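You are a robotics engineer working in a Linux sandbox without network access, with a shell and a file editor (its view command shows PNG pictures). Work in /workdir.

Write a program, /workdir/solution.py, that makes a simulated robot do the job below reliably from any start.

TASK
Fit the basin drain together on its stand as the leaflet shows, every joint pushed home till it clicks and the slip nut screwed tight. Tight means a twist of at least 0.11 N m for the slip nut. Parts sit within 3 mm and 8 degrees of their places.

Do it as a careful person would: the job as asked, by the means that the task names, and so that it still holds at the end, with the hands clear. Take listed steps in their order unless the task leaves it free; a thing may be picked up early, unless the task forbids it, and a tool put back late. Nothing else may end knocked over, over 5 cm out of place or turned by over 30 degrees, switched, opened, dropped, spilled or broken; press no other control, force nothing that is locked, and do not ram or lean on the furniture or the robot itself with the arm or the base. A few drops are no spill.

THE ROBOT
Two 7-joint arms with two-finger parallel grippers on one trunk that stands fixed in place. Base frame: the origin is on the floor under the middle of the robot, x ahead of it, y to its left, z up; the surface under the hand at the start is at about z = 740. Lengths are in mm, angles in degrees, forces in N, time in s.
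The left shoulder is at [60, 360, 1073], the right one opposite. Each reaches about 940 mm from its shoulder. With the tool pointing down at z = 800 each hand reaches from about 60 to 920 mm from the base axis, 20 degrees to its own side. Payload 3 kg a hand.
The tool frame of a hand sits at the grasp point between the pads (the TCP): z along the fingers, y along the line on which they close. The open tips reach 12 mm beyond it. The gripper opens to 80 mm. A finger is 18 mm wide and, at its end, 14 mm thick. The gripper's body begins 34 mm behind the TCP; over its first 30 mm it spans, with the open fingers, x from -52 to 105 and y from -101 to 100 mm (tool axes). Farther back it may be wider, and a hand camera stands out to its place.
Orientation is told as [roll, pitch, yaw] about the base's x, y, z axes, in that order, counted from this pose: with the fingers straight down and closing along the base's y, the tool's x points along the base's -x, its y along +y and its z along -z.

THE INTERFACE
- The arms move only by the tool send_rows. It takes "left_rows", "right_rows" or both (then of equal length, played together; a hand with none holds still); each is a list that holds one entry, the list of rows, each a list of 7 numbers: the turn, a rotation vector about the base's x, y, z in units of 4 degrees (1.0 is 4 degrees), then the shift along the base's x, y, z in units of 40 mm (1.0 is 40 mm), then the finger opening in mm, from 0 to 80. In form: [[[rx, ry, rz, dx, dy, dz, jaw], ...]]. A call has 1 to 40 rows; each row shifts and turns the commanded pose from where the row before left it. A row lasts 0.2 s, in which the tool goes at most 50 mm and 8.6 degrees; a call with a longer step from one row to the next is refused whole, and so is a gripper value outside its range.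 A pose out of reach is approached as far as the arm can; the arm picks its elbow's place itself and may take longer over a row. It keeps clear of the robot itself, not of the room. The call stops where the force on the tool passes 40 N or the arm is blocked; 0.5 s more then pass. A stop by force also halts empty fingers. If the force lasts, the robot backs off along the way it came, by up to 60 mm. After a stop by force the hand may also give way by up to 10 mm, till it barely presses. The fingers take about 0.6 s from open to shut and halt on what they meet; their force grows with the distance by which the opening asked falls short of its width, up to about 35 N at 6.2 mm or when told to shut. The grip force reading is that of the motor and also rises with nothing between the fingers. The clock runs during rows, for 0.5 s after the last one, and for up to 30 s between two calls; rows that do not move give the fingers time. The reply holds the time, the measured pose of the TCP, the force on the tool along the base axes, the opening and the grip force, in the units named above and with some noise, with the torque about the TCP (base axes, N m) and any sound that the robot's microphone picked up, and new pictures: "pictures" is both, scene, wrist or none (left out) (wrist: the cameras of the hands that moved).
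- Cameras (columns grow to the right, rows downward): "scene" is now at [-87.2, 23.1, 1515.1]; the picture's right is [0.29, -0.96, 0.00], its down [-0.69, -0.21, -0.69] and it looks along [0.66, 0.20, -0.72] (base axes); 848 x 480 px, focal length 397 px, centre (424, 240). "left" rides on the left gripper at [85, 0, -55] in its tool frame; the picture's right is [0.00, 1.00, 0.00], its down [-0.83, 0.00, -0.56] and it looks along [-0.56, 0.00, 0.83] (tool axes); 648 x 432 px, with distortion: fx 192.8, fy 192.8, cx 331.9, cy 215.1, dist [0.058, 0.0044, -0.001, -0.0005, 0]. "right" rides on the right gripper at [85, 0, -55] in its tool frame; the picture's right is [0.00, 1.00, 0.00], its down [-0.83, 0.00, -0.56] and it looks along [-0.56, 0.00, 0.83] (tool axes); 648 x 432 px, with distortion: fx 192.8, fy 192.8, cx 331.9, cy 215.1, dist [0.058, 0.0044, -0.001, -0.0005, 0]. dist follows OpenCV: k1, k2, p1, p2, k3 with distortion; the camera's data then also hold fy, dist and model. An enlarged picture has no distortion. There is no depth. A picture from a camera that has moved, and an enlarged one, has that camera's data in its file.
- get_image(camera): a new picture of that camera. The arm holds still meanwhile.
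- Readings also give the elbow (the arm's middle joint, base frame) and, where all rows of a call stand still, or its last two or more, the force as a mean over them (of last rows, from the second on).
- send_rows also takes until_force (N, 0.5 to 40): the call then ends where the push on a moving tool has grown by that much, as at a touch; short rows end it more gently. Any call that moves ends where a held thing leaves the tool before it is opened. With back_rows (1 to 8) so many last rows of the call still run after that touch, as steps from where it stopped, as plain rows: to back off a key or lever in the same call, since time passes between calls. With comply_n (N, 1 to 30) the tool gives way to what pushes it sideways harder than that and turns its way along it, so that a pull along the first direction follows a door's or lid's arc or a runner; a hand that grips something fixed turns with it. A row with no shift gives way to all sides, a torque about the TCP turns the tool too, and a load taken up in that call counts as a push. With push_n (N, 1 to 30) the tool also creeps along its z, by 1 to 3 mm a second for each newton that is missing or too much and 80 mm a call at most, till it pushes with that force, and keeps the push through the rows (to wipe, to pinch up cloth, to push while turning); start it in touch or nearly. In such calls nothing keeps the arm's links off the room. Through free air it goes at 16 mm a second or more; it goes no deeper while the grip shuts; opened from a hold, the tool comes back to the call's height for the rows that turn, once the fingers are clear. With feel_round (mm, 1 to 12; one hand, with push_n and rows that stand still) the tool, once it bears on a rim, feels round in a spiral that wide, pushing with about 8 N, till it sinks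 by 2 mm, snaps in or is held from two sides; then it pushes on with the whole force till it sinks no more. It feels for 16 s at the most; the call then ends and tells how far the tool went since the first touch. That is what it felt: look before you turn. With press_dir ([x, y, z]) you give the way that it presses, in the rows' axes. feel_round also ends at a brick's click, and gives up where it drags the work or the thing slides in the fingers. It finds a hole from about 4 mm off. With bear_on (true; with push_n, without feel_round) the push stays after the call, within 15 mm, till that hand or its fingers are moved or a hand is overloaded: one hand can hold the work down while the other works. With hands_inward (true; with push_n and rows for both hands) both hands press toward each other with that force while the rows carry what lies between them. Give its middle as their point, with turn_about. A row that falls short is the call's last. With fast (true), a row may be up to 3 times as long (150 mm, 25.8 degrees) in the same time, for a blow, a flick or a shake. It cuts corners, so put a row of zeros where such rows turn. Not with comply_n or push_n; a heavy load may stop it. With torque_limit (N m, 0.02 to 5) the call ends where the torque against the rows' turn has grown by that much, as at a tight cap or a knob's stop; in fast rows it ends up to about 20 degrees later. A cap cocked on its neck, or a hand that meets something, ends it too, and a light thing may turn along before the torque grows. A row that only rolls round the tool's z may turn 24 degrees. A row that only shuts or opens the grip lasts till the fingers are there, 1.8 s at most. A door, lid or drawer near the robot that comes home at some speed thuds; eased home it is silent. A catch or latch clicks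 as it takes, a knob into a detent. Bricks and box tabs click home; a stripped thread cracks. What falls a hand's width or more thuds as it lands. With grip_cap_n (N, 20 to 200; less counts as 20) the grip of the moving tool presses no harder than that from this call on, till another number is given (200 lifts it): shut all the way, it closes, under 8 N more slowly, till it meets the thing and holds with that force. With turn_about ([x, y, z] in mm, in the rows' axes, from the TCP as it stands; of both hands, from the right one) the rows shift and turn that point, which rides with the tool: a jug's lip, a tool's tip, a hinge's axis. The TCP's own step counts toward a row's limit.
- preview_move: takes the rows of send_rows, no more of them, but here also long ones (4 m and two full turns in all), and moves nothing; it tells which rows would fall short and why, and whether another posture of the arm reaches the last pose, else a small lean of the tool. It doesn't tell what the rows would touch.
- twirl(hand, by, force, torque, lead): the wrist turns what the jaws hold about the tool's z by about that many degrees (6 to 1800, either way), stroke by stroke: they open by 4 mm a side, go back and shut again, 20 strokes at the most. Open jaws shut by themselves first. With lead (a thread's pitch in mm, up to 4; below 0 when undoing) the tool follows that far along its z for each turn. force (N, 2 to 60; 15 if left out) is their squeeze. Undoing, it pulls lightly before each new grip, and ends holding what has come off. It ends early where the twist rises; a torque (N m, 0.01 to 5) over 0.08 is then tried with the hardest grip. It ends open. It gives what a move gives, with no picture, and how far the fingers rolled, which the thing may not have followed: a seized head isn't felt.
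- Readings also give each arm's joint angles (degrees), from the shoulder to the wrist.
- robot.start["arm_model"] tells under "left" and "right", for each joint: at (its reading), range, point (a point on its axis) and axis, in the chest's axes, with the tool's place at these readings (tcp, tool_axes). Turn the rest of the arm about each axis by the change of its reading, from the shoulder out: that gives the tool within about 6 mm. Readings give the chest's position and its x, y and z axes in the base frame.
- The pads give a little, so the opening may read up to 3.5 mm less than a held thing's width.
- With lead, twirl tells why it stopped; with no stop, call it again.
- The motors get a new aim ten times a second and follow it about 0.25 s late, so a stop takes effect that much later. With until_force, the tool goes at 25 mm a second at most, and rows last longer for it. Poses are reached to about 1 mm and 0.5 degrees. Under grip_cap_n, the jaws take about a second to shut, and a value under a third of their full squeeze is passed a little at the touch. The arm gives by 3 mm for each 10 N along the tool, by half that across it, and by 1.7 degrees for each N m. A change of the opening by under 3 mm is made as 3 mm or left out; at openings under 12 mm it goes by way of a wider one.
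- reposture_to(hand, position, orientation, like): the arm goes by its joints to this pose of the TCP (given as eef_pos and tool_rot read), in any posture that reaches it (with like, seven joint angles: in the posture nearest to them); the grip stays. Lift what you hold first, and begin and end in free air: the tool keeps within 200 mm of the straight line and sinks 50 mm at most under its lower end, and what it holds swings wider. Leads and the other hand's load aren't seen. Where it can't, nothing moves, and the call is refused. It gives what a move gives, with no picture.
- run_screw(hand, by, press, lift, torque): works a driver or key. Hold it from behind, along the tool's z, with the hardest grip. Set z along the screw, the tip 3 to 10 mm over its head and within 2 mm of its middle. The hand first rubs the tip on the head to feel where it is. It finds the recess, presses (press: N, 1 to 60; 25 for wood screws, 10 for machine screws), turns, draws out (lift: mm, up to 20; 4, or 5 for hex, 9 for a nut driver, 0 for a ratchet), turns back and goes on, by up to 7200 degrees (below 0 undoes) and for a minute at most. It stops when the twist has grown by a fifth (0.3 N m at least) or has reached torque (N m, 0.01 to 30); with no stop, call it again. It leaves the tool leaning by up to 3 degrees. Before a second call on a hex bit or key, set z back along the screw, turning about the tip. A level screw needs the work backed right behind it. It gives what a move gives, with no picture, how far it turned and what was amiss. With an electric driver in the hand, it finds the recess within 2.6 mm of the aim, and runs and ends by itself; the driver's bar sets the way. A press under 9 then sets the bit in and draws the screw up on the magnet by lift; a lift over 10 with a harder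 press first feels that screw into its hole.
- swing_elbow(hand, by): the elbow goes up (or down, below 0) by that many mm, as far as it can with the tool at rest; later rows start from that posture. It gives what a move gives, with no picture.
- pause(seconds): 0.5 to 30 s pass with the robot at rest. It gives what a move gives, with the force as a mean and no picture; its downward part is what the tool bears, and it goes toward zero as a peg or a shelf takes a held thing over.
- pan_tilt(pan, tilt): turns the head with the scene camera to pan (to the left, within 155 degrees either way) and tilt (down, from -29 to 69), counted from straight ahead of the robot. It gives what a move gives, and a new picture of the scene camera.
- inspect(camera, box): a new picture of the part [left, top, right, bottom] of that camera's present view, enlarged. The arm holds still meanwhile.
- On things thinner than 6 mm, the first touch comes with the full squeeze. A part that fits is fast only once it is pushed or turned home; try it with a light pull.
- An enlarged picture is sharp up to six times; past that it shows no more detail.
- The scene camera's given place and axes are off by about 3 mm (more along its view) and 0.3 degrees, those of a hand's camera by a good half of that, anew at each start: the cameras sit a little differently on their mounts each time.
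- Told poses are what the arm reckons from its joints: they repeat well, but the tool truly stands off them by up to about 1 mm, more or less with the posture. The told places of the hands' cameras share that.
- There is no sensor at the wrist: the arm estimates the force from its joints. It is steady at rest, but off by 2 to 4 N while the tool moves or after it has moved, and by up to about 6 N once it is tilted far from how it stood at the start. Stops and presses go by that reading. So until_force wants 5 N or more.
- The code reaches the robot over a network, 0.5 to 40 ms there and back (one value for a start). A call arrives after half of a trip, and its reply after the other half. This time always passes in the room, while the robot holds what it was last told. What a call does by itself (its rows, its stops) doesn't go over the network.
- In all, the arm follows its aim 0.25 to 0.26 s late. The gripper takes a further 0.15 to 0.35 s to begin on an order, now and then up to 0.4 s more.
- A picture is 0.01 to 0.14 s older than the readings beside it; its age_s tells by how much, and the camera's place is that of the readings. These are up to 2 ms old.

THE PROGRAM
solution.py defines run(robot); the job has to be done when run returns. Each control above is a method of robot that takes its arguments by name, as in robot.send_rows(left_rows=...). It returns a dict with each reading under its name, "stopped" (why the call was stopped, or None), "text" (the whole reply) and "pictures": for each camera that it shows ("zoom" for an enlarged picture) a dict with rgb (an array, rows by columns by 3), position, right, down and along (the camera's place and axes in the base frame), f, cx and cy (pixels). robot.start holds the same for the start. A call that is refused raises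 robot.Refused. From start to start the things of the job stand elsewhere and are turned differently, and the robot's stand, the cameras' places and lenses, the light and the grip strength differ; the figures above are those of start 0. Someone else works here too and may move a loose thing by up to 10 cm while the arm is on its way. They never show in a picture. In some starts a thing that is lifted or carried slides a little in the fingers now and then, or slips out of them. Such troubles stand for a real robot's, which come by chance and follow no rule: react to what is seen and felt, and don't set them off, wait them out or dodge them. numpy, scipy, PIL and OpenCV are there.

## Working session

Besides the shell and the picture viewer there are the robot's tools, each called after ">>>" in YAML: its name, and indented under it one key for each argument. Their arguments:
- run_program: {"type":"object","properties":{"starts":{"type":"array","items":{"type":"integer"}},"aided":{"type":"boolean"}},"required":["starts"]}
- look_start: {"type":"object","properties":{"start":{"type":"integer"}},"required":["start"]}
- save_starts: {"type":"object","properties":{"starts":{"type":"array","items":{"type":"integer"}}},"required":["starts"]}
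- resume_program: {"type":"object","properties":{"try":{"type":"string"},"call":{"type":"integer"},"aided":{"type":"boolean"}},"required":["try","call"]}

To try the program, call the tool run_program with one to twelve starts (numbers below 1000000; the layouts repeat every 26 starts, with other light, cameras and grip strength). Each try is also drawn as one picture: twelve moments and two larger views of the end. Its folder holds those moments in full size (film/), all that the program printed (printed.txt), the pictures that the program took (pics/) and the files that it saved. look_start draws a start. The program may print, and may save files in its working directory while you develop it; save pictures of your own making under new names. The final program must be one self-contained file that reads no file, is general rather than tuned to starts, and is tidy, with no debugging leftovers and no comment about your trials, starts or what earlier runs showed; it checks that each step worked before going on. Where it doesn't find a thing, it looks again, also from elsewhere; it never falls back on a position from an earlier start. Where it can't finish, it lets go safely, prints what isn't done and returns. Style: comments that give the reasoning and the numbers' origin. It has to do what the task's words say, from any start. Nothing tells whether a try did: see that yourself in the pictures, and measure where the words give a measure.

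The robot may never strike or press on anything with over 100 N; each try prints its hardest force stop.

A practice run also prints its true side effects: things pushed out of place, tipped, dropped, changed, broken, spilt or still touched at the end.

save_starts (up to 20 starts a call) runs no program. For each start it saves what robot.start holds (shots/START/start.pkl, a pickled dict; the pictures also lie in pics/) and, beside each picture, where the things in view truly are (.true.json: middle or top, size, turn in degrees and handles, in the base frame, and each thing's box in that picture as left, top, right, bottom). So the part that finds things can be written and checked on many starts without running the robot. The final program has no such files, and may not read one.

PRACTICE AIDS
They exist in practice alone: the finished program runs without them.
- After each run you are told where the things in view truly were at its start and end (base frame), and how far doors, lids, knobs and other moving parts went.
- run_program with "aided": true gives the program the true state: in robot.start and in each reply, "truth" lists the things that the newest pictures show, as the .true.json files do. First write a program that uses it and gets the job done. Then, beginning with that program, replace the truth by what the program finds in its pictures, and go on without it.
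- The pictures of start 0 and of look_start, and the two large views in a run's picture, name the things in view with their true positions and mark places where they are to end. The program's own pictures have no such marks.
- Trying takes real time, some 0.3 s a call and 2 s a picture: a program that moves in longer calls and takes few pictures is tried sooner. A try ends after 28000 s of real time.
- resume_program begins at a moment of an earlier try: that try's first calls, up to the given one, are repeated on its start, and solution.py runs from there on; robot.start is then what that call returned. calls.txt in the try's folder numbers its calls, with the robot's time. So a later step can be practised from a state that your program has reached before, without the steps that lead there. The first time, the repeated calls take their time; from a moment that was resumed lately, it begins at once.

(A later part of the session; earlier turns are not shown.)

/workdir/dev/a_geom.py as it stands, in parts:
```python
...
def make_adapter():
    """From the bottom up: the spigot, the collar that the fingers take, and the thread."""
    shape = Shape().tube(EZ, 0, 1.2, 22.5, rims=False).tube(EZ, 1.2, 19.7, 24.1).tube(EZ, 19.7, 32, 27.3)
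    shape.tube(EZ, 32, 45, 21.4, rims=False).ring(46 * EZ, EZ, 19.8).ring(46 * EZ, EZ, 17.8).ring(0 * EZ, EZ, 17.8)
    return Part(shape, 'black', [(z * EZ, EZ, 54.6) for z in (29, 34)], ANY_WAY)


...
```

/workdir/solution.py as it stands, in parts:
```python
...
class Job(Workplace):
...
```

```bash
cd /workdir/dev; sed -n 371,700p e_job.py
```

```text
    # ---- taking a part

    def stand_places(self, name):
        """Where the stand may be for this joint, with a cost.  For a level one it can be drawn toward the right arm, and back."""
        stand = self.at['stand']
        places = [(stand, 0.0)]
        feet = np.mgrid[-70:276:23, -65:66:26, 15:16].reshape(3, -1).T
        for angle in (0, -25, -50) if JOINTS[name].level else ():
            for by in (35, 70):
                T = moved(stand, (stand @ turn(EZ, angle))[:3, 0] * by)
                if self.others('stand', name).distance(place(T, feet)).min() < 8:
                    break
                places.append((T, 0.5 + by / 100))
        return places

    def rate_fits(self, hand, name, rate_at):
        """For each place of the stand: that place, and what rate_at(arm, room, seat, stations) says with its cost added."""
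        joint = JOINTS[name]
        for stand, extra in self.stand_places(name) if hand == 'right' or not joint.level else ():  # the left one holds the stand
            room = self.room(hand, name, 'stand', also=[self.parts['stand'].shape.at(stand)], slack=SLACK if self.load else 0.0)
            stations = functools.partial(fit_stations, way=stand[:3, :3] @ joint.way, depth=joint.depth)
            costs, *rest = rate_at(self.arms[hand], room, stand @ joint.seat, stations)
            yield stand, costs + extra, *rest

    def fit_costs(self, hand, name):
        """What it costs that hand to fit the part, for each kind of grasp."""
        grasps = grasps_of(name)
        rated = self.rate_fits(hand, name, lambda arm, room, seat, stations: rate_grasps(arm, room, grasps, seat[None], stations))
        return grasps.by_kind(np.min([np.full(len(grasps.poses), np.inf)] + [costs[0] for _, costs, _ in rated], axis=0))

    def plan(self, name, to_fit=True):
        costs = {hand: self.fit_costs(hand, name) if to_fit else np.zeros(grasps_of(name).kinds.max() + 1) for hand in HANDS}
        return plan_pick(self.arms, {hand: self.room(hand, name) for hand in HANDS}, name, self.at[name], costs, self.front)

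    def make_way(self, name):
        """Where no grasp serves: clears away the nearest loose part if those are to blame, else draws the trap nearer."""
        loose = {part: self.at.pop(part) for part in list(self.at) if part in JOINTS and part != name}
        blocked = self.plan(name) is not None
        self.at.update(loose)
        if blocked:
            ends = place(np.array([self.at[name], self.at['stand'] @ JOINTS[name].seat]), PARTS[name].middle[None])[:, 0]
            for part in sorted(loose, key=lambda part: PARTS[part].shape.at(loose[part]).distance(ends).min()):
                if part not in self.cleared and self.plan(part, to_fit=False):
                    self.cleared.add(part)
                    self.take(part, to_fit=False)
                    return self.put_down()
        plan = name == 'trap' and plan_drag(self.arms, {hand: self.room(hand, name) for hand in HANDS}, self.at[name], self.front)
        if not plan:
            raise Trouble(f'no way to take the {name}')
        hand, hold, pull, posture = plan
        self.set_jaws(hand, 0)
        self.travel(hand, posture)
        self.see_part(hand, name)
        self.move(hand, backed(self.at[name] @ hold, 25))
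        self.retreats[hand] = moved(self.tool(hand), 30 * EZ)
        self.move(hand, moved(self.at[name] @ hold, -8 * EZ), pace=2, until_force=5)
        self.press(hand, -EZ, 5, 20, shift_by=pull)
        self.retreats[hand] = moved(self.tool(hand), 60 * EZ)
        self.at[name] = moved(self.at[name], pull)
        self.back_away()
        self.survey()

    def take(self, name, to_fit=True):
        """Picks the part up.  Where that grasp doesn't serve to fit it, gives the poses to put it down in."""
        grasps = grasps_of(name)
        for _ in range(5):
            self.need(name)
            plan = self.plan(name, to_fit)
            if plan is None:
                self.make_way(name)
                continue
            hand, index, posture, places = plan
            width = grasps.widths[index]
            self.park(other(hand))
            self.set_jaws(hand, open_for(width))
            self.travel(hand, posture)
            self.see_part(hand, name)
            tool = self.at[name] @ grasps.poses[index]
            shift_by, turn_by = gap(self.tool(hand), backed(tool, HOVER))
            costs = rate(self.arms[hand], self.room(hand, name, slack=SLACK), pick_stations(tool[None], width))[0]
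            if norm(shift_by) < 25 and norm(turn_by) < 12 and np.isfinite(costs[0]):
                break
        else:
            raise Trouble(f'no settled way to take the {name}')
        self.approach(hand, tool)
        self.grip(hand, width)
        self.load = Load(hand, name, inv(self.tool(hand)) @ self.at.pop(name), width)
        del self.retreats[hand]
        self.move(hand, moved(self.tool(hand), 40 * EZ), pace=10)
        self.see_hold()
        return places

    def put_down(self, places=None):
        """Sets the load down in the first of the poses that the arm manages well, or wherever there is room."""
        load, hand = self.load, self.load.hand
        room = self.room(hand, slack=SLACK)
        anywhere = places is None
        if anywhere:
            places = np.concatenate(list(spare_places(room, load.part, self.front)))
        alike = grasps_of(load.name).alike
        tools = (places[:, None] @ alike).reshape(-1, 4, 4) @ inv(load.hold)
        costs, postures = rate(self.arms[hand], room, pick_stations(moved(tools, (8 if anywhere else 2) * EZ), load.width)[::-1])
        costs += np.repeat(np.linspace(0, 1.5, len(places)), len(alike))
        if not np.isfinite(costs).any():
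            if anywhere:
                raise Trouble(f'no place to put the {load.name} down')
            return self.put_down()
        goal = tools[costs.argmin()] @ load.hold
        self.travel(hand, postures[costs.argmin()])
        self.see_hold()
        tool = load.part.nearest(goal, self.carried()) @ inv(load.hold)
        self.move(hand, moved(tool, 12 * EZ), pace=10)
        self.move(hand, moved(tool, -4 * EZ), pace=2, until_force=5)
        self.at[load.name] = goal
        self.let_go(hand)
        self.park(hand)

    # ---- fitting it

    def steady_stand(self, stand, keep_clear):
        """The left hand takes the tee, as the stand slides at 5 N, and draws the stand to the pose given."""
        grasps, tee = grasps_of('tee'), self.fitted['tee']
        drawn = gap(self.at['stand'], stand)[0] * [1, 1, 0]
        room = self.room('left', also=[Balls(balls - [*drawn, -10]) for balls in keep_clear])
        costs, postures = rate_grasps(self.arms['left'], room, grasps, (self.at['stand'] @ tee)[None],
                                      lambda tools, width: pick_stations(tools, width)[:3])
        index = (costs[0] + np.abs(grasps.poses[:, 2, 3] - 7.2) / 60).argmin()  # best at the height of the push
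        if np.isinf(costs[0, index]):
            raise Trouble('no way to hold the stand')
        self.set_jaws('left', open_for(grasps.widths[index]))
        self.travel('left', postures[0, index])
        self.see_stand('left', place(tee, PARTS['tee'].skin))
        self.approach('left', self.at['stand'] @ tee @ grasps.poses[index])
        self.grip('left', grasps.widths[index])
        self.draw_stand(drawn)

    def draw_stand(self, by):
        """Slides the stand, which the left hand holds."""
        if norm(by) > 20:
            was = self.tool('left')
            self.move('left', moved(was, by * [1, 1, 0]), pace=5, until_force=20)
            by = gap(was, self.tool('left'))[0] * [1, 1, 0]
            self.at['stand'], self.retreats['left'] = moved(self.at['stand'], by), moved(self.retreats['left'], by)

    def vantage(self, tool, posture):
        """A posture near the tool's pose from which its camera sees the joint past the load and the fingers."""
        load, hand = self.load, self.load.hand
        stand, seated = self.parts['stand'].shape.at(self.at['stand']), load.part.shape.at(self.at['stand'] @ JOINTS[load.name].seat)
        steps = np.array([tool[:3, :3] @ [0, side, -back] + up * EZ
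                          for back in (0, 70, 140) for side in (0, -60, 60, -110, 110) for up in (0, 50)])
        tools = moved(np.tile(tool, (len(steps), 1, 1)), steps)
        postures, free = self.arms[hand].solve(tools, posture)
        room = self.room(hand)
        free &= room.clearance(self.arms[hand].balls(postures)[1]) > 0
        for share in (0.25, 0.5, 0.75, 1.0):  # the way from there to the joint is straight
            free &= room.around(moved(tools, (share - 1) * steps), self.hand_balls(hand)) > 8

        def in_sight(i):
            camera = tools[i] @ self.mounts[hand]
            P = stand.outline(camera[:3, 3])[0]
            P = P[seated.distance(P) < 35]
            q = place(inv(camera), P)
            screen = (hand_shape(load.width) + load.part.shape.at(load.hold)).at(tools[i]) + self.others('stand')
            seen = (np.abs(q[:, :2]) < q[:, 2:] * [1.3, 0.9]).all(1) & ~screen.hides(P, camera[:3, 3])
            return seen.mean() - (norm(steps[i]) + 3 * steps[i] @ self.arms[hand].whim[0]) / 600

        return postures[max(np.flatnonzero(free), key=in_sight, default=0)]

    def bring(self):
        """Carries the load to where its hand sees the joint; False if it can't be fitted as it is held."""
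        load, hand = self.load, self.load.hand

        def rate_at(arm, room, seat, stations):
            path = stations(seat @ grasps_of(load.name).alike @ inv(load.hold), load.width)
            return *rate(arm, room, path), np.array([tools for tools, _ in path])

        options = [(costs.min(), stand, postures[costs.argmin()], paths[:, costs.argmin()])
                   for stand, costs, postures, paths in self.rate_fits(hand, load.name, rate_at)]
        cost, stand, posture, path = min(options, key=lambda option: option[0], default=(np.inf, None, None, None))
        if np.isinf(cost):
            return False
        if JOINTS[load.name].level:
            self.park(hand)
            self.steady_stand(stand, self.balls(hand, self.arms[hand].solve(path, posture)[0]))
        self.travel(hand, self.vantage(path[0], posture))
        return True

    def line_up(self, way):
        """Sees joint and load with one camera held one way, so that its errors cancel; gives the tool's pose at home."""
        load, joint = self.load, JOINTS[self.load.name]
        seat = self.see_joint(load.hand, load.name)

        def home():
            return load.part.nearest(seat, self.carried()) @ inv(load.hold)

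        for _ in range(3):
            self.move(load.hand, moved(home(), -(joint.depth + STAND_OFF) * way), pace=12)
            if not self.see_hold():
                return home()
        raise Trouble(f'the {load.name} does not keep still in the fingers')

    def dip(self, hand, home, way, depth):
        """Feels for the way in by light touches, which drag nothing sideways; tells whether it was found.

        A joint takes a part that is up to 0.9 mm off.  The spots lie 1.1 mm apart, like a sunflower's seeds.
        """
        across = np.array(square_to(way))
        for k in range(24):
            aim = moved(home, 0.62 * np.sqrt(k) * np.array([np.cos(2.4 * k), np.sin(2.4 * k)]) @ across)
            self.move(hand, moved(aim, -(depth + 4) * way), pace=5)
            self.aim(hand, moved(aim, -(depth + 4) * way), 0.8 if k else 0.5)
            self.move(hand, moved(aim, 2 * way), pace=0.8, until_force=6)  # faster, and the lag would add 10 N
            if gap(self.tool(hand), home)[0] @ way < depth - 5:
                return True
        return False

    def push_home(self):
        load, hand, joint = self.load, self.load.hand, JOINTS[self.load.name]
        way = self.at['stand'][:3, :3] @ joint.way
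        home = self.line_up(way)

        def short_by():
            return gap(self.tool(hand), home)[0] @ way

        self.retreats[hand], self.heard = self.tool(hand), ''
        if not self.dip(hand, home, way, joint.depth):
            raise Trouble(f'the {load.name} found no way in')
        self.retreats[hand] = moved(self.tool(hand), (short_by() - joint.depth - STAND_OFF) * way)
        for _ in range(5) if load.name == 'tee' and 'snap' not in self.heard else ():
            astray = gap(self.tool(hand), home)[1][2]
            if abs(astray) > 0.2:
                self.move(hand, turn(EZ, astray, self.carried()[:3, 3]) @ self.tool(hand))
        if joint.clicks:
            for force in (18, 30, 30):  # a joint takes up to 25 N, and friction some more
                if 'snap' not in self.heard:
                    self.press(hand, way, force, 8)
            self.press(hand, way, 1, 8)  # else the arm would spring forward when the fingers open
        elif short_by() > 3:
            self.move(hand, moved(self.tool(hand), (short_by() + 2) * way), pace=1, until_force=10)
        if not ('snap' in self.heard if joint.clicks else short_by() < joint.depth / 2):
            raise Trouble(f'the {load.name} did not go home')
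        self.attach(load.name, NUT_LOOSE if load.name == 'slip nut' else joint.seat)
        self.let_go(hand)
        if joint.level:
            self.park(hand)
            self.draw_stand(gap(self.at['stand'], self.stand_home)[0])
            self.let_go('left')

    def fit(self, name):
        for _ in range(4):
            places = None if self.load else self.take(name)
            if places is None and self.bring():
                return self.push_home()
            self.put_down(places)
        raise Trouble(f'no grasp serves to fit the {name}')

    # ---- screwing the nut down

    def see_nut(self, hand):
        """Refines the stand's pose, and tells how far the nut has gone down the thread."""
        nut = PARTS['slip nut']
        view = self.see_stand(hand, place(NUT_LOOSE, nut.skin))
        rest = make_stand(self.assembly('slip nut')).shape.at(self.at['stand'])
        fits = [settle(view, nut.shape, self.at['stand'] @ NUT_LOOSE @ shift(-down * EZ), (0.5, 0.5, 5, 0.3, 0.3, 0.1), rest, 4.0)
                for down in (0, NUT_TRAVEL / 2, NUT_TRAVEL)]
        T, edges = max(fits, key=lambda result: result[1])
        if edges < 0.4:
            raise Trouble('the slip nut is not on its thread')
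        self.attach('slip nut', shift([*NUT_LOOSE[:2, 3], (inv(self.at['stand']) @ T)[2, 3]]))
        return NUT_LOOSE[2, 3] - self.fitted['slip nut'][2, 3]

    def tighten(self):
        def centre():  # high on the nut: the adapter's collar below is just as wide
            return place(self.at['stand'] @ NUT_LOOSE, np.zeros((1, 3)))[0] * [1, 1, 0] + (BENCH_Z + NUT_LOOSE[2, 3] + 14) * EZ

        stand = make_stand(self.assembly('slip nut')).shape.at(self.at['stand'])
        plan = plan_strokes(self.arms, {hand: self.room(hand, 'stand', also=[stand]) for hand in HANDS}, centre())
        if plan is None:
            raise Trouble('no way to turn the slip nut')
        hand, first, arc, posture = plan
        axis, was = NUT_AHEAD * EZ, centre()
        self.set_jaws(hand, 72)
        self.travel(hand, posture)
        down = float(np.clip(self.see_nut(hand), 0, NUT_TRAVEL))
        first = moved(first, centre() - was)
        self.approach(hand, moved(first, -down * EZ))
        turned, stalls = 0.0, 0
        while stalls < 2 and turned < 360 * NUT_TRAVEL / NUT_PITCH + 540:
            self.grip(hand, 54)
            start = self.tool(hand)
            # The torque's reading wanders by up to 0.3 N m, so a rise of 0.4 N m is at least the 0.11 asked.
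            # It counts only where it stops two strokes running at their outset.
            stopped = self.move(hand, turn(EZ, -arc, place(start, axis[None])[0]) @ start, about=axis, torque_limit=0.4)
            angle = norm(gap(start, self.tool(hand))[1])
            turned, stalls = turned + angle, stalls + 1 if stopped and angle < 12 else 0
            self.set_jaws(hand, NUT_OPEN)
            self.move(hand, moved(first, -min(down + NUT_PITCH * turned / 360, NUT_TRAVEL) * EZ), about=axis)
        self.back_away()
        if stalls < 2 or self.see_nut(hand) < NUT_TRAVEL - 2.5:
            raise Trouble('the slip nut did not come tight')

    # ---- the whole

    def persist(self, step, tries=8):
        """Does a step after a fresh look at the bench, again if need be; gives what stands in its way, or None."""
        chance = np.random.default_rng(0)
        for failures in range(tries):
            for arm in self.arms.values():  # one failure may be bad luck; after two, other grasps and views are tried
                arm.whim = chance.normal(0, 0.35, (3, 3)) * (failures > 1)
            try:
                self.back_away()
                self.survey()
                return step()
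            except Trouble as trouble:
                last = trouble
        return last


def run(robot):
    job = Job(robot)
    steps = {f'fit the {name}': functools.partial(job.fit, name) for name in JOINTS}
    steps = list(steps.items())
    steps.insert(list(JOINTS).index('slip nut') + 1, ('tighten the slip nut', job.tighten))
    for done, (_, step) in enumerate(steps):
        trouble = job.persist(step)
        if trouble:
            print(f'Stopped, as {trouble}.  Not done:', '; '.join(words for words, _ in steps[done:]))
            break
    job.persist(lambda: job.load and job.put_down(), tries=2)
```

```bash
cd /workdir/dev; cat c_vision.py; cat f_dev.py; cat x.py; cat mkd.sh mk.sh lg.sh
```

```text
# ----------------------------------------------------------------------------------------- seeing

TONE_WEIGHTS = np.float32([0.5, 0.6, 0.8])  # brightness counts least at an edge, as shadows have edges too
FAINT = 0.06  # the wood's grain changes the tones by some 0.02 a pixel, the edges of parts by 0.1 and more


def ramp(x, zero, one):
    return np.clip((x - zero) / (one - zero), 0, 1)


class View:
    """One enlarged picture, or several from one place put side by side.  screen is what of the robot hides things."""

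    def __init__(self, pictures, screen=Shape()):
        first = pictures[0]
        self.screen = screen
        self.eye, self.f = np.array(first['position'], float), float(first['f'])
        self.axes = np.array([first['right'], first['down'], first['along']], float)
        spans = np.array([(np.array([[0, 0], p['rgb'].shape[1::-1]]) - [p['cx'], p['cy']]) * self.f / p['f'] for p in pictures])
        low, high = spans[:, 0].min(0), spans[:, 1].max(0)
        self.centre, self.size = -low - 0.5, np.round(high - low).astype(int)  # cx and cy count from a pixel's corner
        rgb = np.zeros((*self.size[::-1], 3), np.float32)
        for p, (corner, _) in zip(pictures, spans):
            k = self.f / p['f']
            warp = np.hstack([k * np.eye(2), (corner - low + (k - 1) / 2)[:, None]])
            tile = cv2.warpAffine(p['rgb'].astype(np.float32), warp, tuple(self.size), borderMode=cv2.BORDER_REPLICATE)
            left = max(0, int(corner[0] - low[0]))
            rgb[:, left:] = tile[:, left:]
        # Logarithms of brightness, red over green and green over blue: shade changes only the first.
        logs = np.log(cv2.GaussianBlur(rgb, (0, 0), 0.9) + 10)
        self.tones = np.dstack([logs.mean(2), logs[..., 0] - logs[..., 1], logs[..., 1] - logs[..., 2]])
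        self.colours = {}

    def colour(self, name):
        """How surely each pixel has that colour.  All is told against the bench's wood, which takes out the cast."""
        if not self.colours:
            light, red, yellow = cv2.split(cv2.GaussianBlur(self.tones, (0, 0), 1.2))
            wood = (abs(red - 0.25) < 0.18) & (abs(yellow - 0.42) < 0.2)
            wood[0, 0] = True
            red, yellow = red - np.median(red[wood]), yellow - np.median(yellow[wood])
            share = wood.astype(np.float32) + 1e-3
            light = light - cv2.blur(light * share, (301, 301)) / cv2.blur(share, (301, 301))
            grey = ramp(yellow, -0.07, -0.19)
            self.colours = {
                'grey': grey, 'white': grey * ramp(light, 0.0, 0.2),
                'black': np.maximum(grey * ramp(light, 0.3, 0.0), ramp(light, -0.9, -1.3)),
                'chrome': ramp(yellow, -0.03, -0.14) * ramp(light, 0.4, 0.2),
                'orange': ramp(red, 0.25, 0.4) * ramp(yellow, 0.15, 0.35),
                'yellow': ramp(yellow, 0.2, 0.4) * ramp(red, 0.28, 0.15), 'blue': ramp(yellow, -0.5, -0.7),
                'green': ramp(red, -0.3, -0.5) * ramp(yellow, -0.3, -0.15)}
        return self.colours[name]

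    def creases(self, p):
        """The edges, smeared by 2 mm at the point p, as the cosine and sine of twice their direction; up to 1 long."""
        blur = 2.2 / self.grain(p)
        dx, dy = (cv2.Sobel(self.tones, cv2.CV_32F, *order, scale=0.25) * TONE_WEIGHTS for order in ((1, 0), (0, 1)))
        xx, yy, xy = (dx * dx).sum(2), (dy * dy).sum(2), (dx * dy).sum(2)
        pairs = blur * cv2.GaussianBlur(np.dstack([xx - yy, 2 * xy]) / (xx + yy + FAINT ** 2)[..., None], (0, 0), blur)
        return self.blank(pairs / np.maximum(norm(pairs, axis=2, keepdims=True), 1), Shape())

    def along_creases(self, creases, P, across, steps):
        """How well an outline runs along the creases, when shifted by each of the steps."""
        u, v = unit(self.pixels(P + across) - self.pixels(P)).T
        return (self.read(creases, P + steps[:, None]) * np.stack([u * u - v * v, 2 * u * v], 1)).sum(2).mean(1)

    def pixels(self, P):
        q = (P - self.eye) @ self.axes.T
        return self.centre + self.f * q[..., :2] / np.maximum(q[..., 2:], 1.0)

    def read(self, image, P):
        """The image at the points P (n x m x 3); zero outside it."""
        return cv2.remap(image, self.pixels(P).astype(np.float32), None, cv2.INTER_LINEAR)

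    def grain(self, p):
        """The mm that one pixel spans at the point p."""
        return norm(p - self.eye) / self.f

    def blank(self, image, shape):
        """A copy of the image with zeros on the robot and on the shape's cylinders (its boxes are only backdrop)."""
        image = image.astype(np.float32)
        for hull in shape.hulls()[:len(shape.rods)] + self.screen.hulls():
            if ((hull - self.eye) @ self.axes[2]).min() > 5:
                cv2.fillConvexPoly(image, cv2.convexHull(np.round(self.pixels(hull)).astype(np.int32)), 0.0)
        return image

    def outline(self, shape, others):
        """What this view shows of the shape's outline."""
        P, across = shape.outline(self.eye)
        uv = self.pixels(P)
        seen = ((uv > 5) & (uv < self.size - 6)).all(1) & ~(others + self.screen).hides(P, self.eye)
        return P[seen], across[seen]

    def edges(self, P, across, blur):
        """For each outline point, how far across it the picture has an edge (within about blur mm), and how surely."""
        step = self.grain(P.mean(0))
        s = step * np.arange(-(n := int(2.5 * blur / step) + 4), n + 1)
        line = P[:, None] + s[:, None] * across[:, None]
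        along = 1.5 * step * np.cross(across, unit(P - self.eye))[:, None]
        tones = sum(self.read(self.tones, line + k * along) for k in (-1, 0, 1)) / 3
        slope = norm((tones[:, 2:] - tones[:, :-2]) * TONE_WEIGHTS, axis=2)
        before, peak, after = slope[:, :-2], slope[:, 1:-1], slope[:, 2:]
        where = s[2:-2] + step * np.clip(0.5 * (after - before) / np.maximum(2 * peak - before - after, 1e-6), -0.5, 0.5)
        weight = (peak > before) * (peak >= after) * peak ** 2 / (peak ** 2 + FAINT ** 2) * np.exp(-0.5 * (where / blur) ** 2)
        return (weight * where).sum(1) / (weight.sum(1) + 1e-9), weight.max(1)


def settle(view, shape, T, play, others, reach, axes=np.eye(3), pivot=None):
    """Moves the shape from the pose T till its outline lies on the picture's edges, which may be reach mm off.

    play: how far it may well be off T, along and about the axes.  Gives the pose and the share of
    the outline that found an edge.
    """
    pivot = T[:3, 3] if pivot is None else pivot
    stiff, x, found = 1 / np.array(play, float) ** 2, np.zeros(6), T
    fine = max(0.6, 1.1 * view.grain(pivot))
    for blur in [*np.geomspace(max(reach / 2, fine), fine, 9), fine, fine, fine]:
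        P, across = view.outline(shape.at(found), others)
        if len(P) < 25:
            return T, 0.0
        off, sure = view.edges(P, across, blur)
        J = np.hstack([across @ axes, np.radians(np.cross(P - pivot - axes @ x[:3], across) @ axes)])
        # Each point counts as if good to 1.5 blurs, as neighbours share their errors.
        weighted = J.T * sure / (1.5 * blur) ** 2
        x += np.linalg.solve(weighted @ J + np.diag(stiff), 1.3 * weighted @ off - stiff * x)
        found = moved(turn(axes @ x[3:], 1, pivot) @ T, axes @ x[:3])
    return found, float(sure.mean())


def probes(view, face, P, across):
    """Points that lie 4 mm inside (+1) and outside (-1) the silhouette in the face's outline, and those signs."""
    pairs = np.stack([P - 4 * across, P + 4 * across])
    inside = face.hides(2 * pairs.reshape(-1, 3) - view.eye, view.eye).reshape(2, -1)
    rim = inside[0] != inside[1]
    return pairs[:, rim].reshape(-1, 3), np.where(inside[:, rim].ravel(), 1.0, -1.0)


def tint(view, part):
    """+1 where the picture has the part's colours, -1 where not.  Pipes are black with a coloured band."""
    colour = view.colour(part.colour)
    if part.colour in ('yellow', 'blue', 'green'):
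        colour = np.maximum(colour, view.colour('black'))
    return 2 * colour - 1


def merit(view, part, T, others, edges):
    """How well the part at T explains the picture, up to 1: by its edges and by the colours along its silhouette.

    Up to 40 % of it may be hidden without loss.
    """
    face = part.face.at(T)
    outline = face.outline(view.eye)
    P, signs = probes(view, face, *outline)
    if not len(P):
        return 0.0
    # Colours count where nothing else shows, both inside and outside.
    shown = view.read(view.blank(np.ones(view.size[::-1]), others), P.reshape(2, -1, 3)).min(0)
    agrees = (view.read(tint(view, part), P.reshape(2, -1, 3)) * signs.reshape(2, -1)).mean(0)
    in_sight = len(view.outline(face, others)[0]) / len(outline[0])
    return float(edges * min(in_sight / 0.6, 1) + shown @ agrees / max(shown.sum(), 0.6 * len(shown))) / 2


# A thing on the bench keeps its height and stays level, but for the errors of the camera's place.
ON_BENCH = (15, 15, 0.5, 0.2, 0.2, 15)


def confirm(view, part, T, others, reach=6.0):
    """The part's pose on the bench near T, and its merit."""
    T, edges = settle(view, part.shape, T, ON_BENCH, others, reach, pivot=place(T, part.middle[None])[0])
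    if others.distance(place(T, part.skin)).min() < -8:  # it can't be inside something else
        return T, 0.0
    return T, merit(view, part, T, others, edges)


def search(view, part, others, area, expected=None):
    """Looks for the part lying any way with its middle in the area (x, y, x, y); gives its best pose and merit.

    It is favoured to lie as expected, since the tee looks much the same upside down.
    """
    grid = np.mgrid[area[0]:area[2]:5.0, area[1]:area[3]:5.0, 0:1].reshape(3, -1).T
    centre = grid.mean(0) + (BENCH_Z + 25) * EZ
    colour, agrees = view.blank(view.colour(part.colour), others), view.blank(tint(view, part), others)
    creases = view.creases(centre)

    def favour(T):
        return 0.1 if expected is not None and norm(gap(part.nearest(T, expected), expected)[1]) < 20 else 0.0

    def rough_merits(T, steps):
        """For the part at T shifted by each of the steps; some 80 points of its outline do for that."""
        face = part.face.at(T)
        P, across = face.outline(view.eye)
        P, across = P[::1 + len(P) // 90], across[::1 + len(P) // 90]
        Q, signs = probes(view, face, P, across)
        colours = view.read(agrees, Q + steps[:, None]) @ signs / len(Q) if len(Q) else 0.0
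        return (view.along_creases(creases, P, across, steps) + colours) / 2

    patch = np.mgrid[-20:21:10.0, -20:21:10.0, 0:1].reshape(3, -1).T
    guesses = []
    for lies in part.lies(float(np.clip(900 / part.size, 4, 15))):  # no point moves by over 16 mm in a step
        if part is PARTS['leaflet']:  # it faces the robot
            lies = lies[lies[:, 0, 0] > 0.6]
        spots = grid
        if len(grid) > 500 and part.colour != 'chrome':  # only where its colour shows; but chrome mirrors the wood
            spots = grid[view.read(colour, (grid + place(lies[0], part.middle[None]))[None] + patch[:, None]).mean(0) > 0.12]
        # The outline changes slowly with the place, so one serves for a tile a quarter of the distance wide.
        tiles = np.floor(spots[:, :2] / (norm(centre - view.eye) / 4)) @ [1, 1000]
        for tile in np.unique(tiles):
            here = spots[tiles == tile]
            for T in lies:
                scores = rough_merits(moved(T, here.mean(0)), here - here.mean(0))
                guesses.append((scores.max() + favour(T), moved(T, here[scores.argmax()])))
    guesses.sort(key=lambda guess: -guess[0])
    likely = [T for score, T in guesses[:10] if score > 0.6 * guesses[0][0] > 0] + ([] if expected is None else [expected])
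    if part.face is FLANGE:
        likely = [board_heading(view, part, T, others) for T in likely]
    return max((confirm(view, part, T, others) for T in likely), key=lambda found: found[1] + favour(found[0]), default=(None, 0.0))


def board_heading(view, stand, T, others):
    """The stand at T, turned about its flange till the board's edges fit.  The board has the bench's colour."""
    T = settle(view, stand.face, T, ON_BENCH, others, 6.0)[0]

    def support(turned):
        P, across = view.outline(stand.shape.at(turned), others)
        return view.edges(P, across, 2.5)[1].sum() if len(P) else 0.0

    return max((T @ turn(EZ, a) for a in np.arange(0, 360, 1.5)), key=support)


def wall_line(view, others):
    """The y of the studs on the left, which begin 20 mm beyond the bench's edge; no grain runs that way."""
    def support(y):
        P = np.array([[x, y, BENCH_Z] for x in np.arange(600, 1050, 5.0)])
        return view.edges(P, np.tile(EY, (len(P), 1)), 2.5)[1][~others.hides(P, view.eye)].sum()

    return max(np.arange(560, 950, 2.0), key=support) + 20


# ============ development wrapper
import pickle, time, traceback, base64
np.set_printoptions(precision=1,suppress=True,linewidth=250)
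TN={'stand':'drain stand','medium pipe':'medium drain pipe','tee':'sanitary tee','long pipe':'long drain pipe','trap':'drain trap','adapter':'trap adapter','tailpiece':'chrome tailpiece','slip nut':'slip nut','short pipe':'short drain pipe','cap':'test cap'}
class D: truths={}; f=None; n=0; truth={}; name=''; job=None; k=0; view=None; im=None
def log(*a): print(*a,file=D.f,flush=True)
def tr(*names): return ' | '.join('%s %s y%s t%s'%(n[:4],[int(c) for c in D.truth[TN[n]]['centre']],D.truth[TN[n]]['yaw'],D.truth[TN[n]]['tilt']) for n in names if TN.get(n) in D.truth)
class Spy:
    def __init__(s,r): s.r=r; s.start=r.start; s.Refused=r.Refused
    def __getattr__(s,c):
        def f(**k):
            D.n+=1
            try: r=getattr(s.r,c)(**k)
            except s.r.Refused as e: D.n-=1; log('REFUSED',c,k,e); raise
            for t in r.get('truth') or []: D.truth[t['name']]=t
            if c=='inspect': D.truths[D.n]=dict(D.truth)
            if c in('send_rows','reposture_to','twirl'):
                h=k.get('hand') or ('left' if 'left_rows' in k else 'right')
                o={a:np.round(b,2).tolist() for a,b in k.items() if a not in('hand','left_rows','right_rows','pictures','position','orientation','like','press_dir','turn_about')}
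                known=('t:','left_','right_','chest','head','left joints','right joints','stops so far','truth')
                extra=[l.replace('the force on the tool changed by as much as was asked','FORCE').split('; the commanded')[0] for l in r['text'].split('\n') if l and not l.startswith(known)]
                dq=' dq%.0f'%np.abs(np.array(k['like'])-r[h+'_joint angles']).max() if 'like' in k else ''
                log('  %d %s %s t%.0f'%(D.n,c[:4],h[0],r['t']),o or '',np.array(r[h+'_eef_pos']),np.array(r[h+'_tool_rot']),'F',np.array(r[h+'_ft_force']),'w%.1f'%r[h+'_grip_width']+dq,extra or '',tr(D.name,'stand') if o or extra else '')
            return r
        return f
def rgb_of(v):
    l,a,b=cv2.split(v.tones); g=l-(a-b)/3
    return np.clip(np.exp(np.dstack([g-b,g,g+a]))-10,0,255).astype(np.uint8).copy()
def flush():
    if D.view is not None: cv2.imwrite('v%03d.jpg'%D.k,D.im)
    D.view=None
def mark(v,shape,others=Shape(),col=(0,255,0)):
    if v is not D.view:
        flush(); D.view=v; D.im=rgb_of(v); D.k=D.n
    for u in v.pixels(v.outline(shape,others)[0]): cv2.circle(D.im,tuple(int(x) for x in np.round(u*16)),10,col,-1,cv2.LINE_AA,4)
def wrap(cls,name,after):
    old=getattr(cls,name) if isinstance(cls,type) else cls[name]
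    def new(*a,**k):
        t=time.process_time(); r=old(*a,**k); after(r,time.process_time()-t,*a,**k); return r
    if isinstance(cls,type): setattr(cls,name,new)
    else: cls[name]=new
def pname(part): return next((n for n,p in PARTS.items() if p is part),'stand')
def err(n,T):
    c=place(T,(np.array([102.5,0,23.5]) if n=='stand' else PARTS[n].middle)[None])[0]
    return '%s err%s'%(c,c-D.truth[TN[n]]['centre'] if TN.get(n) in D.truth else '')
def a_search(r,t,view,part,others,area,expected=None):
    log('search',pname(part),'v%03d m%.2f'%(D.n,r[1]),'' if r[0] is None else err(pname(part),r[0]),'%.1fs'%t)
    mark(view,part.shape.at(r[0] if r[0] is not None else np.eye(4)),others)
D.fits=[]
def a_settle(r,t,view,shape,T,play,others,*a,**k):
    if play is not ON_BENCH:
        n=next((n for n,p in PARTS.items() if p.shape is shape),'stand'); d,w=gap(T,r[0])
        if play[1]==2: D.fits.append((view,r)); return
        log('settle',n,'v%03d e%.2f'%(D.n,r[1]),'moved',d,w,err(n,r[0]),'yaw%.1f'%heading(r[0][:3,0])); mark(view,shape.at(r[0]),others,(0,255,0) if n=='stand' else (0,255,255))
_hold=Workplace.see_hold
def see_hold(self):
    was=self.load.hold; D.fits=[]
    try: return _hold(self)
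    finally:
        if self.load and D.fits:
            log('hold',self.load.name,'v%03d'%D.n,' '.join('%.2f'%r[1] for v,r in D.fits),'moved',*gap(was,self.load.hold),err(self.load.name,self.carried())); mark(D.fits[0][0],self.load.part.shape.at(self.carried()),Shape(),(255,0,255))
Workplace.see_hold=see_hold
def snapshot(self):
    l=self.load
    return dict(n=D.n,at=dict(self.at),fitted=dict(self.fitted),rough=set(self.rough),mounts=self.mounts,load=l and (l.hand,l.name,l.hold,l.width),now={k:v for k,v in self.now.items() if k.startswith(('left','right'))},truth=dict(D.truth))
D.records=[]
def a_look(r,t,self,hand,P,margin):
    import sys; D.records.append({**snapshot(self),'kind':sys._getframe(2).f_code.co_name,'hand':hand})
wrap(Body,'look',a_look)
def a_dip(r,t,self,hand,home,way,depth):
    D.records.append({**snapshot(self),'kind':'dip','hand':hand,'home':home,'ok':r}); d=gap(home,self.tool(hand))[0]; log('dip',self.load.name,r,'off',d-way*(d@way),'short %.1f'%(-d@way))
wrap(Job,'dip',a_dip)
wrap(Job,'attach',lambda r,t,self,name,seat: self.load and D.records.append({**snapshot(self),'kind':'seated','hand':self.load.hand}))
def a_plan(r,t,arms,rooms,name,T,*a):
    log('plan',name,None if r is None else (r[0],'hold',grasps_of(name).poses[r[1]][:3,3],'z',(T@grasps_of(name).poses[r[1]])[:3,2],'q',r[2].round(),None if r[3] is None else r[3][0][:3,3]),'%.1fs'%t)
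G=globals(); wrap(G,'search',a_search); wrap(G,'settle',a_settle); wrap(G,'plan_pick',a_plan)
_persist=Job.persist
def persist(self,step,tries=8):
    name=getattr(step,'args',['tighten' if getattr(step,'__name__','')=='tighten' else 'end'])[0]
    if D.skip and name!=D.skip: return None
    D.skip=None
    D.name={'tighten':'slip nut'}.get(name,name); D.job=self; log('=====',name,'call',D.n,'cpu %.0f'%time.process_time())
    st={k:v for k,v in self.__dict__.items() if k not in('robot','now','parts','arms')}
    st['lenses']={k:{**v,'rgb':v['rgb'].shape} for k,v in st['lenses'].items()}
    if self.load is None: pickle.dump((st,D.model,name),open('state_%d.pkl'%D.n,'wb'))
    return _persist(self,step,min(tries,G.get('TRIES',8)))
Job.persist=persist; D.skip=None; D.troubles=[]
def t_init(self,*a):
    Exception.__init__(self,*a); log('TROUBLE',D.n,*a); D.troubles.append('%d %s'%(D.n,a[0]))
Trouble.__init__=t_init
def a_strokes(r,t,*a): log('strokes',None if r is None else (r[0],r[2],r[1][:3,2],r[3].round()),'%.1fs'%t)
wrap(G,'plan_strokes',a_strokes)
wrap(Job,'see_nut',lambda r,t,*a: log('nut down %.1f'%r))
def a_confirm(r,t,view,part,T,others,reach=6.0):
    if reach==9.0: D.conf.append('%s %.2f'%(pname(part)[:3],r[1]))
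D.conf=[]; wrap(G,'confirm',a_confirm)
def a_survey(r,t,self): log('survey',' '.join(D.conf),'bias',self.bias,'wall %.0f'%self.wall); D.conf=[]
wrap(Workplace,'survey',a_survey)
_run=run; _init=Job.__init__
def run(robot):
    D.f=open('log.txt','w'); spy=Spy(robot)
    for t in robot.start.get('truth') or []: D.truth[t['name']]=t
    if 'STATE' in G:
        st,D.model,D.skip=pickle.loads(base64.b64decode(STATE)); D.n=CALL
        st['lenses']={k:{**v,'rgb':np.zeros(v['rgb'],np.uint8)} for k,v in st['lenses'].items()}
        spy.start={**robot.start,'arm_model':D.model,'pictures':st['lenses']}
        def init(self,r):
            _init(self,r); self.__dict__.update(st)
            self.parts['stand']=make_stand(sum((PARTS[n].shape.at(T) for n,T in self.fitted.items()), Shape()))
        Job.__init__=init
    else: D.model=robot.start['arm_model']
    try: _run(spy)
    except Exception: log(traceback.format_exc()); print(traceback.format_exc()[-400:])
    pickle.dump(D.records,open('records.pkl','wb')); pickle.dump(D.truths,open('truths.pkl','wb')); flush(); log('cpu %.0f'%time.process_time()); print('; '.join(D.troubles)[:200])
_lg=Job.let_go
def let_go(self,hand):
    global LEAN_IN
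    if D.name in('adapter','short pipe'):
        for LEAN_IN in (0,0.1,0.2,0.3):
            log('LEAN',LEAN_IN); self.press(hand,-EZ,26,8); self.press(hand,-EZ,1,8)
        LEAN_IN=0.2
    _lg(self,hand)
Job.let_go=let_go
#!/bin/bash
# mkd.sh [state.pkl] [extra.py] : dev build
cd /workdir/dev; cat a_geom.py b_arm.py c_vision.py d_plan.py e_job.py f_dev.py > ../solution.py
for a in "$@"; do case $a in *.pkl) n=${a##*_}; echo "STATE='$(base64 -w0 $a)'; CALL=${n%.pkl}" >> ../solution.py;; *) cat $a >> ../solution.py;; esac; done
python3 -m py_compile ../solution.py
#!/bin/bash
# usage: mk.sh files... -> solution.py
cd /workdir/dev; cat "$@" > ../solution.py
#!/bin/bash
# lg.sh [pattern-from] : log of the last run from the pattern on
d=${2:-$(ls -d /workdir/runs/* | tail -1)}; echo $d; sed -n "/${1:-=====}/,\$p" $d/log.txt | grep -v '^ *[~^]*$' | grep -v '^  File\|^    ' | cut -c1-${W:-300}
```

```bash
cd /workdir/dev; W=200 ./lg.sh "===== adapter" ../runs/025_start49 | sed 's/ | stan.*//' | grep -v '^search\|^survey' | head -50; ls ../runs/023_start*/state*
```

```text
../runs/025_start49
===== adapter call 151 cpu 0
  152 repo l t267  [ 623.9  412.  1113.8] [  0.2   0.  -26.2] F [-0.1 -0.5  0. ] w73.0 dq6  
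  153 repo l t269  [ 450.8  479.5 1169.7] [0.2 0.1 0. ] F [-0.2 -1.  -0.1] w73.0 dq1  
plan adapter ('left', 'hold', array([-0.7, -0.4, 36.9]), 'z', array([ 0.2,  0.1, -1. ]), 'q', array([ -7.,  20.,  -4., 132., -15.,  14.,  33.]), None) 0.1s
  156 send l t272  [ 450.1  480.7 1169.8] [0.1 0.  0. ] F [ 0.  -1.3 -0.1] w73.0  
  157 repo l t274  [ 570.3  497.5 1026.7] [ 4.9 -7.3 16.8] F [ 0.1 -1.7  0.2] w73.0 dq1  
  158 repo l t275  [625.3 461.  859.1] [  0.3 -14.8  29.8] F [-1.4 -1.2 -0.2] w73.0 dq1  
  160 send l t276  [630.  463.9 843.7] [ -0.4 -15.   30. ] F [-1.4 -0.8 -0.2] w73.0  
  161 send l t280 {'until_force': 14} [645.6 471.1 776.4] [  0.  -14.8  29.9] F [-0.6 -1.  -0.1] w73.0  adap [645, 473, 763] y-90.0 t0
  162 send l t281  [645.6 471.2 776.4] [  0.  -14.8  29.9] F [-0.6 -0.7 -0.1] w54.0  
  163 send l t283  [645.6 471.8 817. ] [  0.  -14.8  29.9] F [-1.1 -1.6  0.4] w0.0 ['stopped in row 4 (left hand): the held thing left the tool'] adap [650, 467, 763] y-90.0 t0
TROUBLE 163 the part slipped out of the fingers
  164 repo l t285  [ 587.5  505.8 1013.2] [ 4.7 -7.3 17.1] F [-0.7 -0.9 -0.2] w0.0 dq2  
  165 repo l t286  [ 450.   479.6 1170.3] [ 0.  -0.1  0. ] F [ 0.2 -0.9 -0.3] w0.0 dq1  
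plan adapter ('left', 'hold', array([-0.7, -0.4, 36.9]), 'z', array([ 0.2,  0.1, -1. ]), 'q', array([ -6.,  21.,  -4., 130., -15.,  15.,  34.]), None) 0.1s
  168 send l t290  [ 450.2  479.6 1170.3] [0.  0.  0.1] F [ 0.5 -1.  -0.1] w75.0  
  169 repo l t291  [ 573.9  495.1 1027.2] [ 4.9 -7.4 16.8] F [-1.1 -0.5  0.5] w75.0 dq1  
  170 repo l t293  [631.1 455.6 858.9] [  0.1 -14.8  29.8] F [-0.6 -2.4 -0.4] w75.0 dq0  
  172 send l t294  [634.8 457.9 843.9] [ -0.1 -15.   30.2] F [-0.1 -1.4  0. ] w75.0  
  173 send l t297 {'until_force': 14} [651.  466.2 777.1] [ -0.1 -15.   30.3] F [-1.2 -0.8  1.2] w75.0  adap [650, 467, 763] y-90.0 t0
  174 send l t299  [651.  466.5 777. ] [ -0.1 -15.   30.2] F [-0.9 -1.   0.9] w54.0  
  175 send l t300  [650.7 466.3 816.5] [ -0.1 -15.   30.2] F [-1.4 -1.9 -1.2] w54.0  
hold adapter v176 0.77 0.77 0.77 0.77 0.78 moved [ 0.3 -1.   0. ] [ 0.2  0.2 -0. ] [651.1 466.1 801.7] err[ 1.1  0.1 -0.3]
  177 repo l t302  [651.3 466.1 927.3] [ -0.1 -15.   30.3] F [-0.1 -1.1 -0.7] w54.0 dq1  
  178 repo l t303  [ 735.5  334.9 1013. ] [  2.  -14.5   6.6] F [ 0.  -3.6  0.2] w0.0 dq6 ['heard: thud', 'stopped (left hand): the held thing left the tool'] adap [765, 603, 774] y-20.0 t83
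TROUBLE 178 the part slipped out of the fingers
  179 repo l t306  [ 449.6  480.1 1170.3] [ 0.  -0.3  0. ] F [-0.9 -0.7 -0.1] w0.0 dq1 ['heard: thud'] adap [726, 704, 28] y-180.0 t90
  182 repo l t311  [ 600.1  230.8 1120.2] [ 0.  -0.2  0. ] F [ 0.  -1.1  0.7] w0.0 dq3  
  184 repo l t313  [ 450.1  479.9 1170. ] [ 0.  -0.1  0. ] F [0.2 0.1 0.1] w0.0 dq1  
  185 repo l t315  [ 600.4  540.3 1120.2] [ 0.  -0.1  0. ] F [-0.8 -1.3 -0.5] w0.0 dq2  
  187 repo l t317  [ 449.7  479.7 1170.3] [ 0.1 -0.3  0. ] F [ 1.1 -1.4  1. ] w0.0 dq2  
plan adapter None 5.5s
plan adapter None 5.9s
TROUBLE 187 no way to take the adapter
plan adapter None 5.3s
plan adapter None 5.8s
TROUBLE 189 no way to take the adapter
plan adapter None 5.6s
plan adapter None 5.8s
TROUBLE 191 no way to take the adapter
plan adapter None 5.4s
plan adapter None 5.6s
TROUBLE 193 no way to take the adapter
plan adapter None 5.3s
plan adapter None 5.8s
TROUBLE 195 no way to take the adapter
plan adapter None 5.4s
plan adapter None 5.7s
TROUBLE 197 no way to take the adapter
../runs/023_start27/state_0.pkl
../runs/023_start27/state_126.pkl
../runs/023_start27/state_186.pkl
../runs/023_start27/state_215.pkl
../runs/023_start27/state_240.pkl
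../runs/023_start27/state_264.pkl
../runs/023_start27/state_30.pkl
../runs/023_start27/state_383.pkl
../runs/023_start27/state_412.pkl
../runs/023_start27/state_438.pkl
../runs/023_start27/state_79.pkl
../runs/023_start30/state_0.pkl
../runs/023_start30/state_106.pkl
../runs/023_start30/state_146.pkl
../runs/023_start30/state_204.pkl
../runs/023_start30/state_228.pkl
../runs/023_start30/state_252.pkl
../runs/023_start30/state_276.pkl
../runs/023_start30/state_34.pkl
../runs/023_start30/state_371.pkl
../runs/023_start36/state_0.pkl
../runs/023_start36/state_181.pkl
../runs/023_start36/state_268.pkl
../runs/023_start36/state_31.pkl
../runs/023_start36/state_79.pkl
../runs/023_start37/state_0.pkl
../runs/023_start37/state_183.pkl
../runs/023_start37/state_27.pkl
../runs/023_start37/state_88.pkl
../runs/023_start40/state_0.pkl
../runs/023_start40/state_146.pkl
../runs/023_start40/state_38.pkl
../runs/023_start40/state_89.pkl
../runs/023_start49/state_0.pkl
../runs/023_start49/state_101.pkl
../runs/023_start49/state_151.pkl
../runs/023_start49/state_196.pkl
../runs/023_start49/state_28.pkl
../runs/023_start49/state_59.pkl
```

```bash
cd /workdir/dev; sed -i 's/for z in (29, 34)\], ANY_WAY)/for z in (29,)], ANY_WAY)/' a_geom.py; ./mkd.sh ../runs/023_start49/state_151.pkl x.py; cat >> ../solution.py <<'E'
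_p2=Job.persist
def persist(self,step,tries=8):
    if getattr(step,'args',[''])[0] in('slip nut',): raise SystemError('stop')
    return _p2(self,step,3)
Job.persist=persist
E
```

```text
(no output)
```

>>> resume_program:
  try: "023_start49"
  call: 151
  aided: true

```text
start 49: the program ran to its end; ended at 486 s after 146 calls; force stops 0; side effects: none; picture: runs/026_start49/film.png
truly, at the start (base frame, mm): drain stand middle [768.0, 183.0, 763.0], turned -82.0 degrees; chrome tailpiece middle [666.0, 534.0, 795.0], turned -83.0 degrees; medium drain pipe middle [706.0, 636.0, 764.0], turned 107.0 degrees; sanitary tee middle [748.0, 435.0, 795.0], turned -25.0 degrees; long drain pipe middle [589.0, -53.0, 764.0], turned -29.0 degrees; drain trap middle [753.0, -117.0, 769.0], turned 176.0 degrees; trap adapter middle [645.0, 473.0, 763.0], turned -90.0 degrees; slip nut middle [819.0, 540.0, 748.0], turned 41.0 degrees; short drain pipe middle [610.0, 177.0, 764.0], turned -145.0 degrees; test cap middle [615.0, 273.0, 750.0], turned 75.0 degrees
truly, at the end (base frame, mm): drain stand middle [761.0, 177.0, 763.0], turned -83.0 degrees; chrome tailpiece middle [599.0, -185.0, 756.0], turned 44.0 degrees; medium drain pipe middle [748.0, 279.0, 807.0], turned -82.0 degrees; sanitary tee middle [750.0, 262.0, 882.0], turned -82.0 degrees; long drain pipe middle [760.0, 185.0, 889.0], turned -172.0 degrees; drain trap middle [772.0, 80.0, 839.0], turned -173.0 degrees; trap adapter middle [780.0, 37.0, 873.0], turned 45.0 degrees; slip nut middle [819.0, 540.0, 748.0], turned 41.0 degrees; short drain pipe middle [610.0, 177.0, 764.0], turned -145.0 degrees; test cap middle [615.0, 273.0, 750.0], turned 75.0 degrees
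Stopped, as the tailpiece does not keep still in the fingers.  Not done: fit the tailpiece; fit the slip nut; tighten the slip nut; fit the short pipe; fit the cap
178 the adapter did not go home; 199 the adapter did not go home; 250 the tailpiece does not keep still in the fingers; 265 the tailpiece does not keep still in the fingers; 280 the tailpiece does not
```

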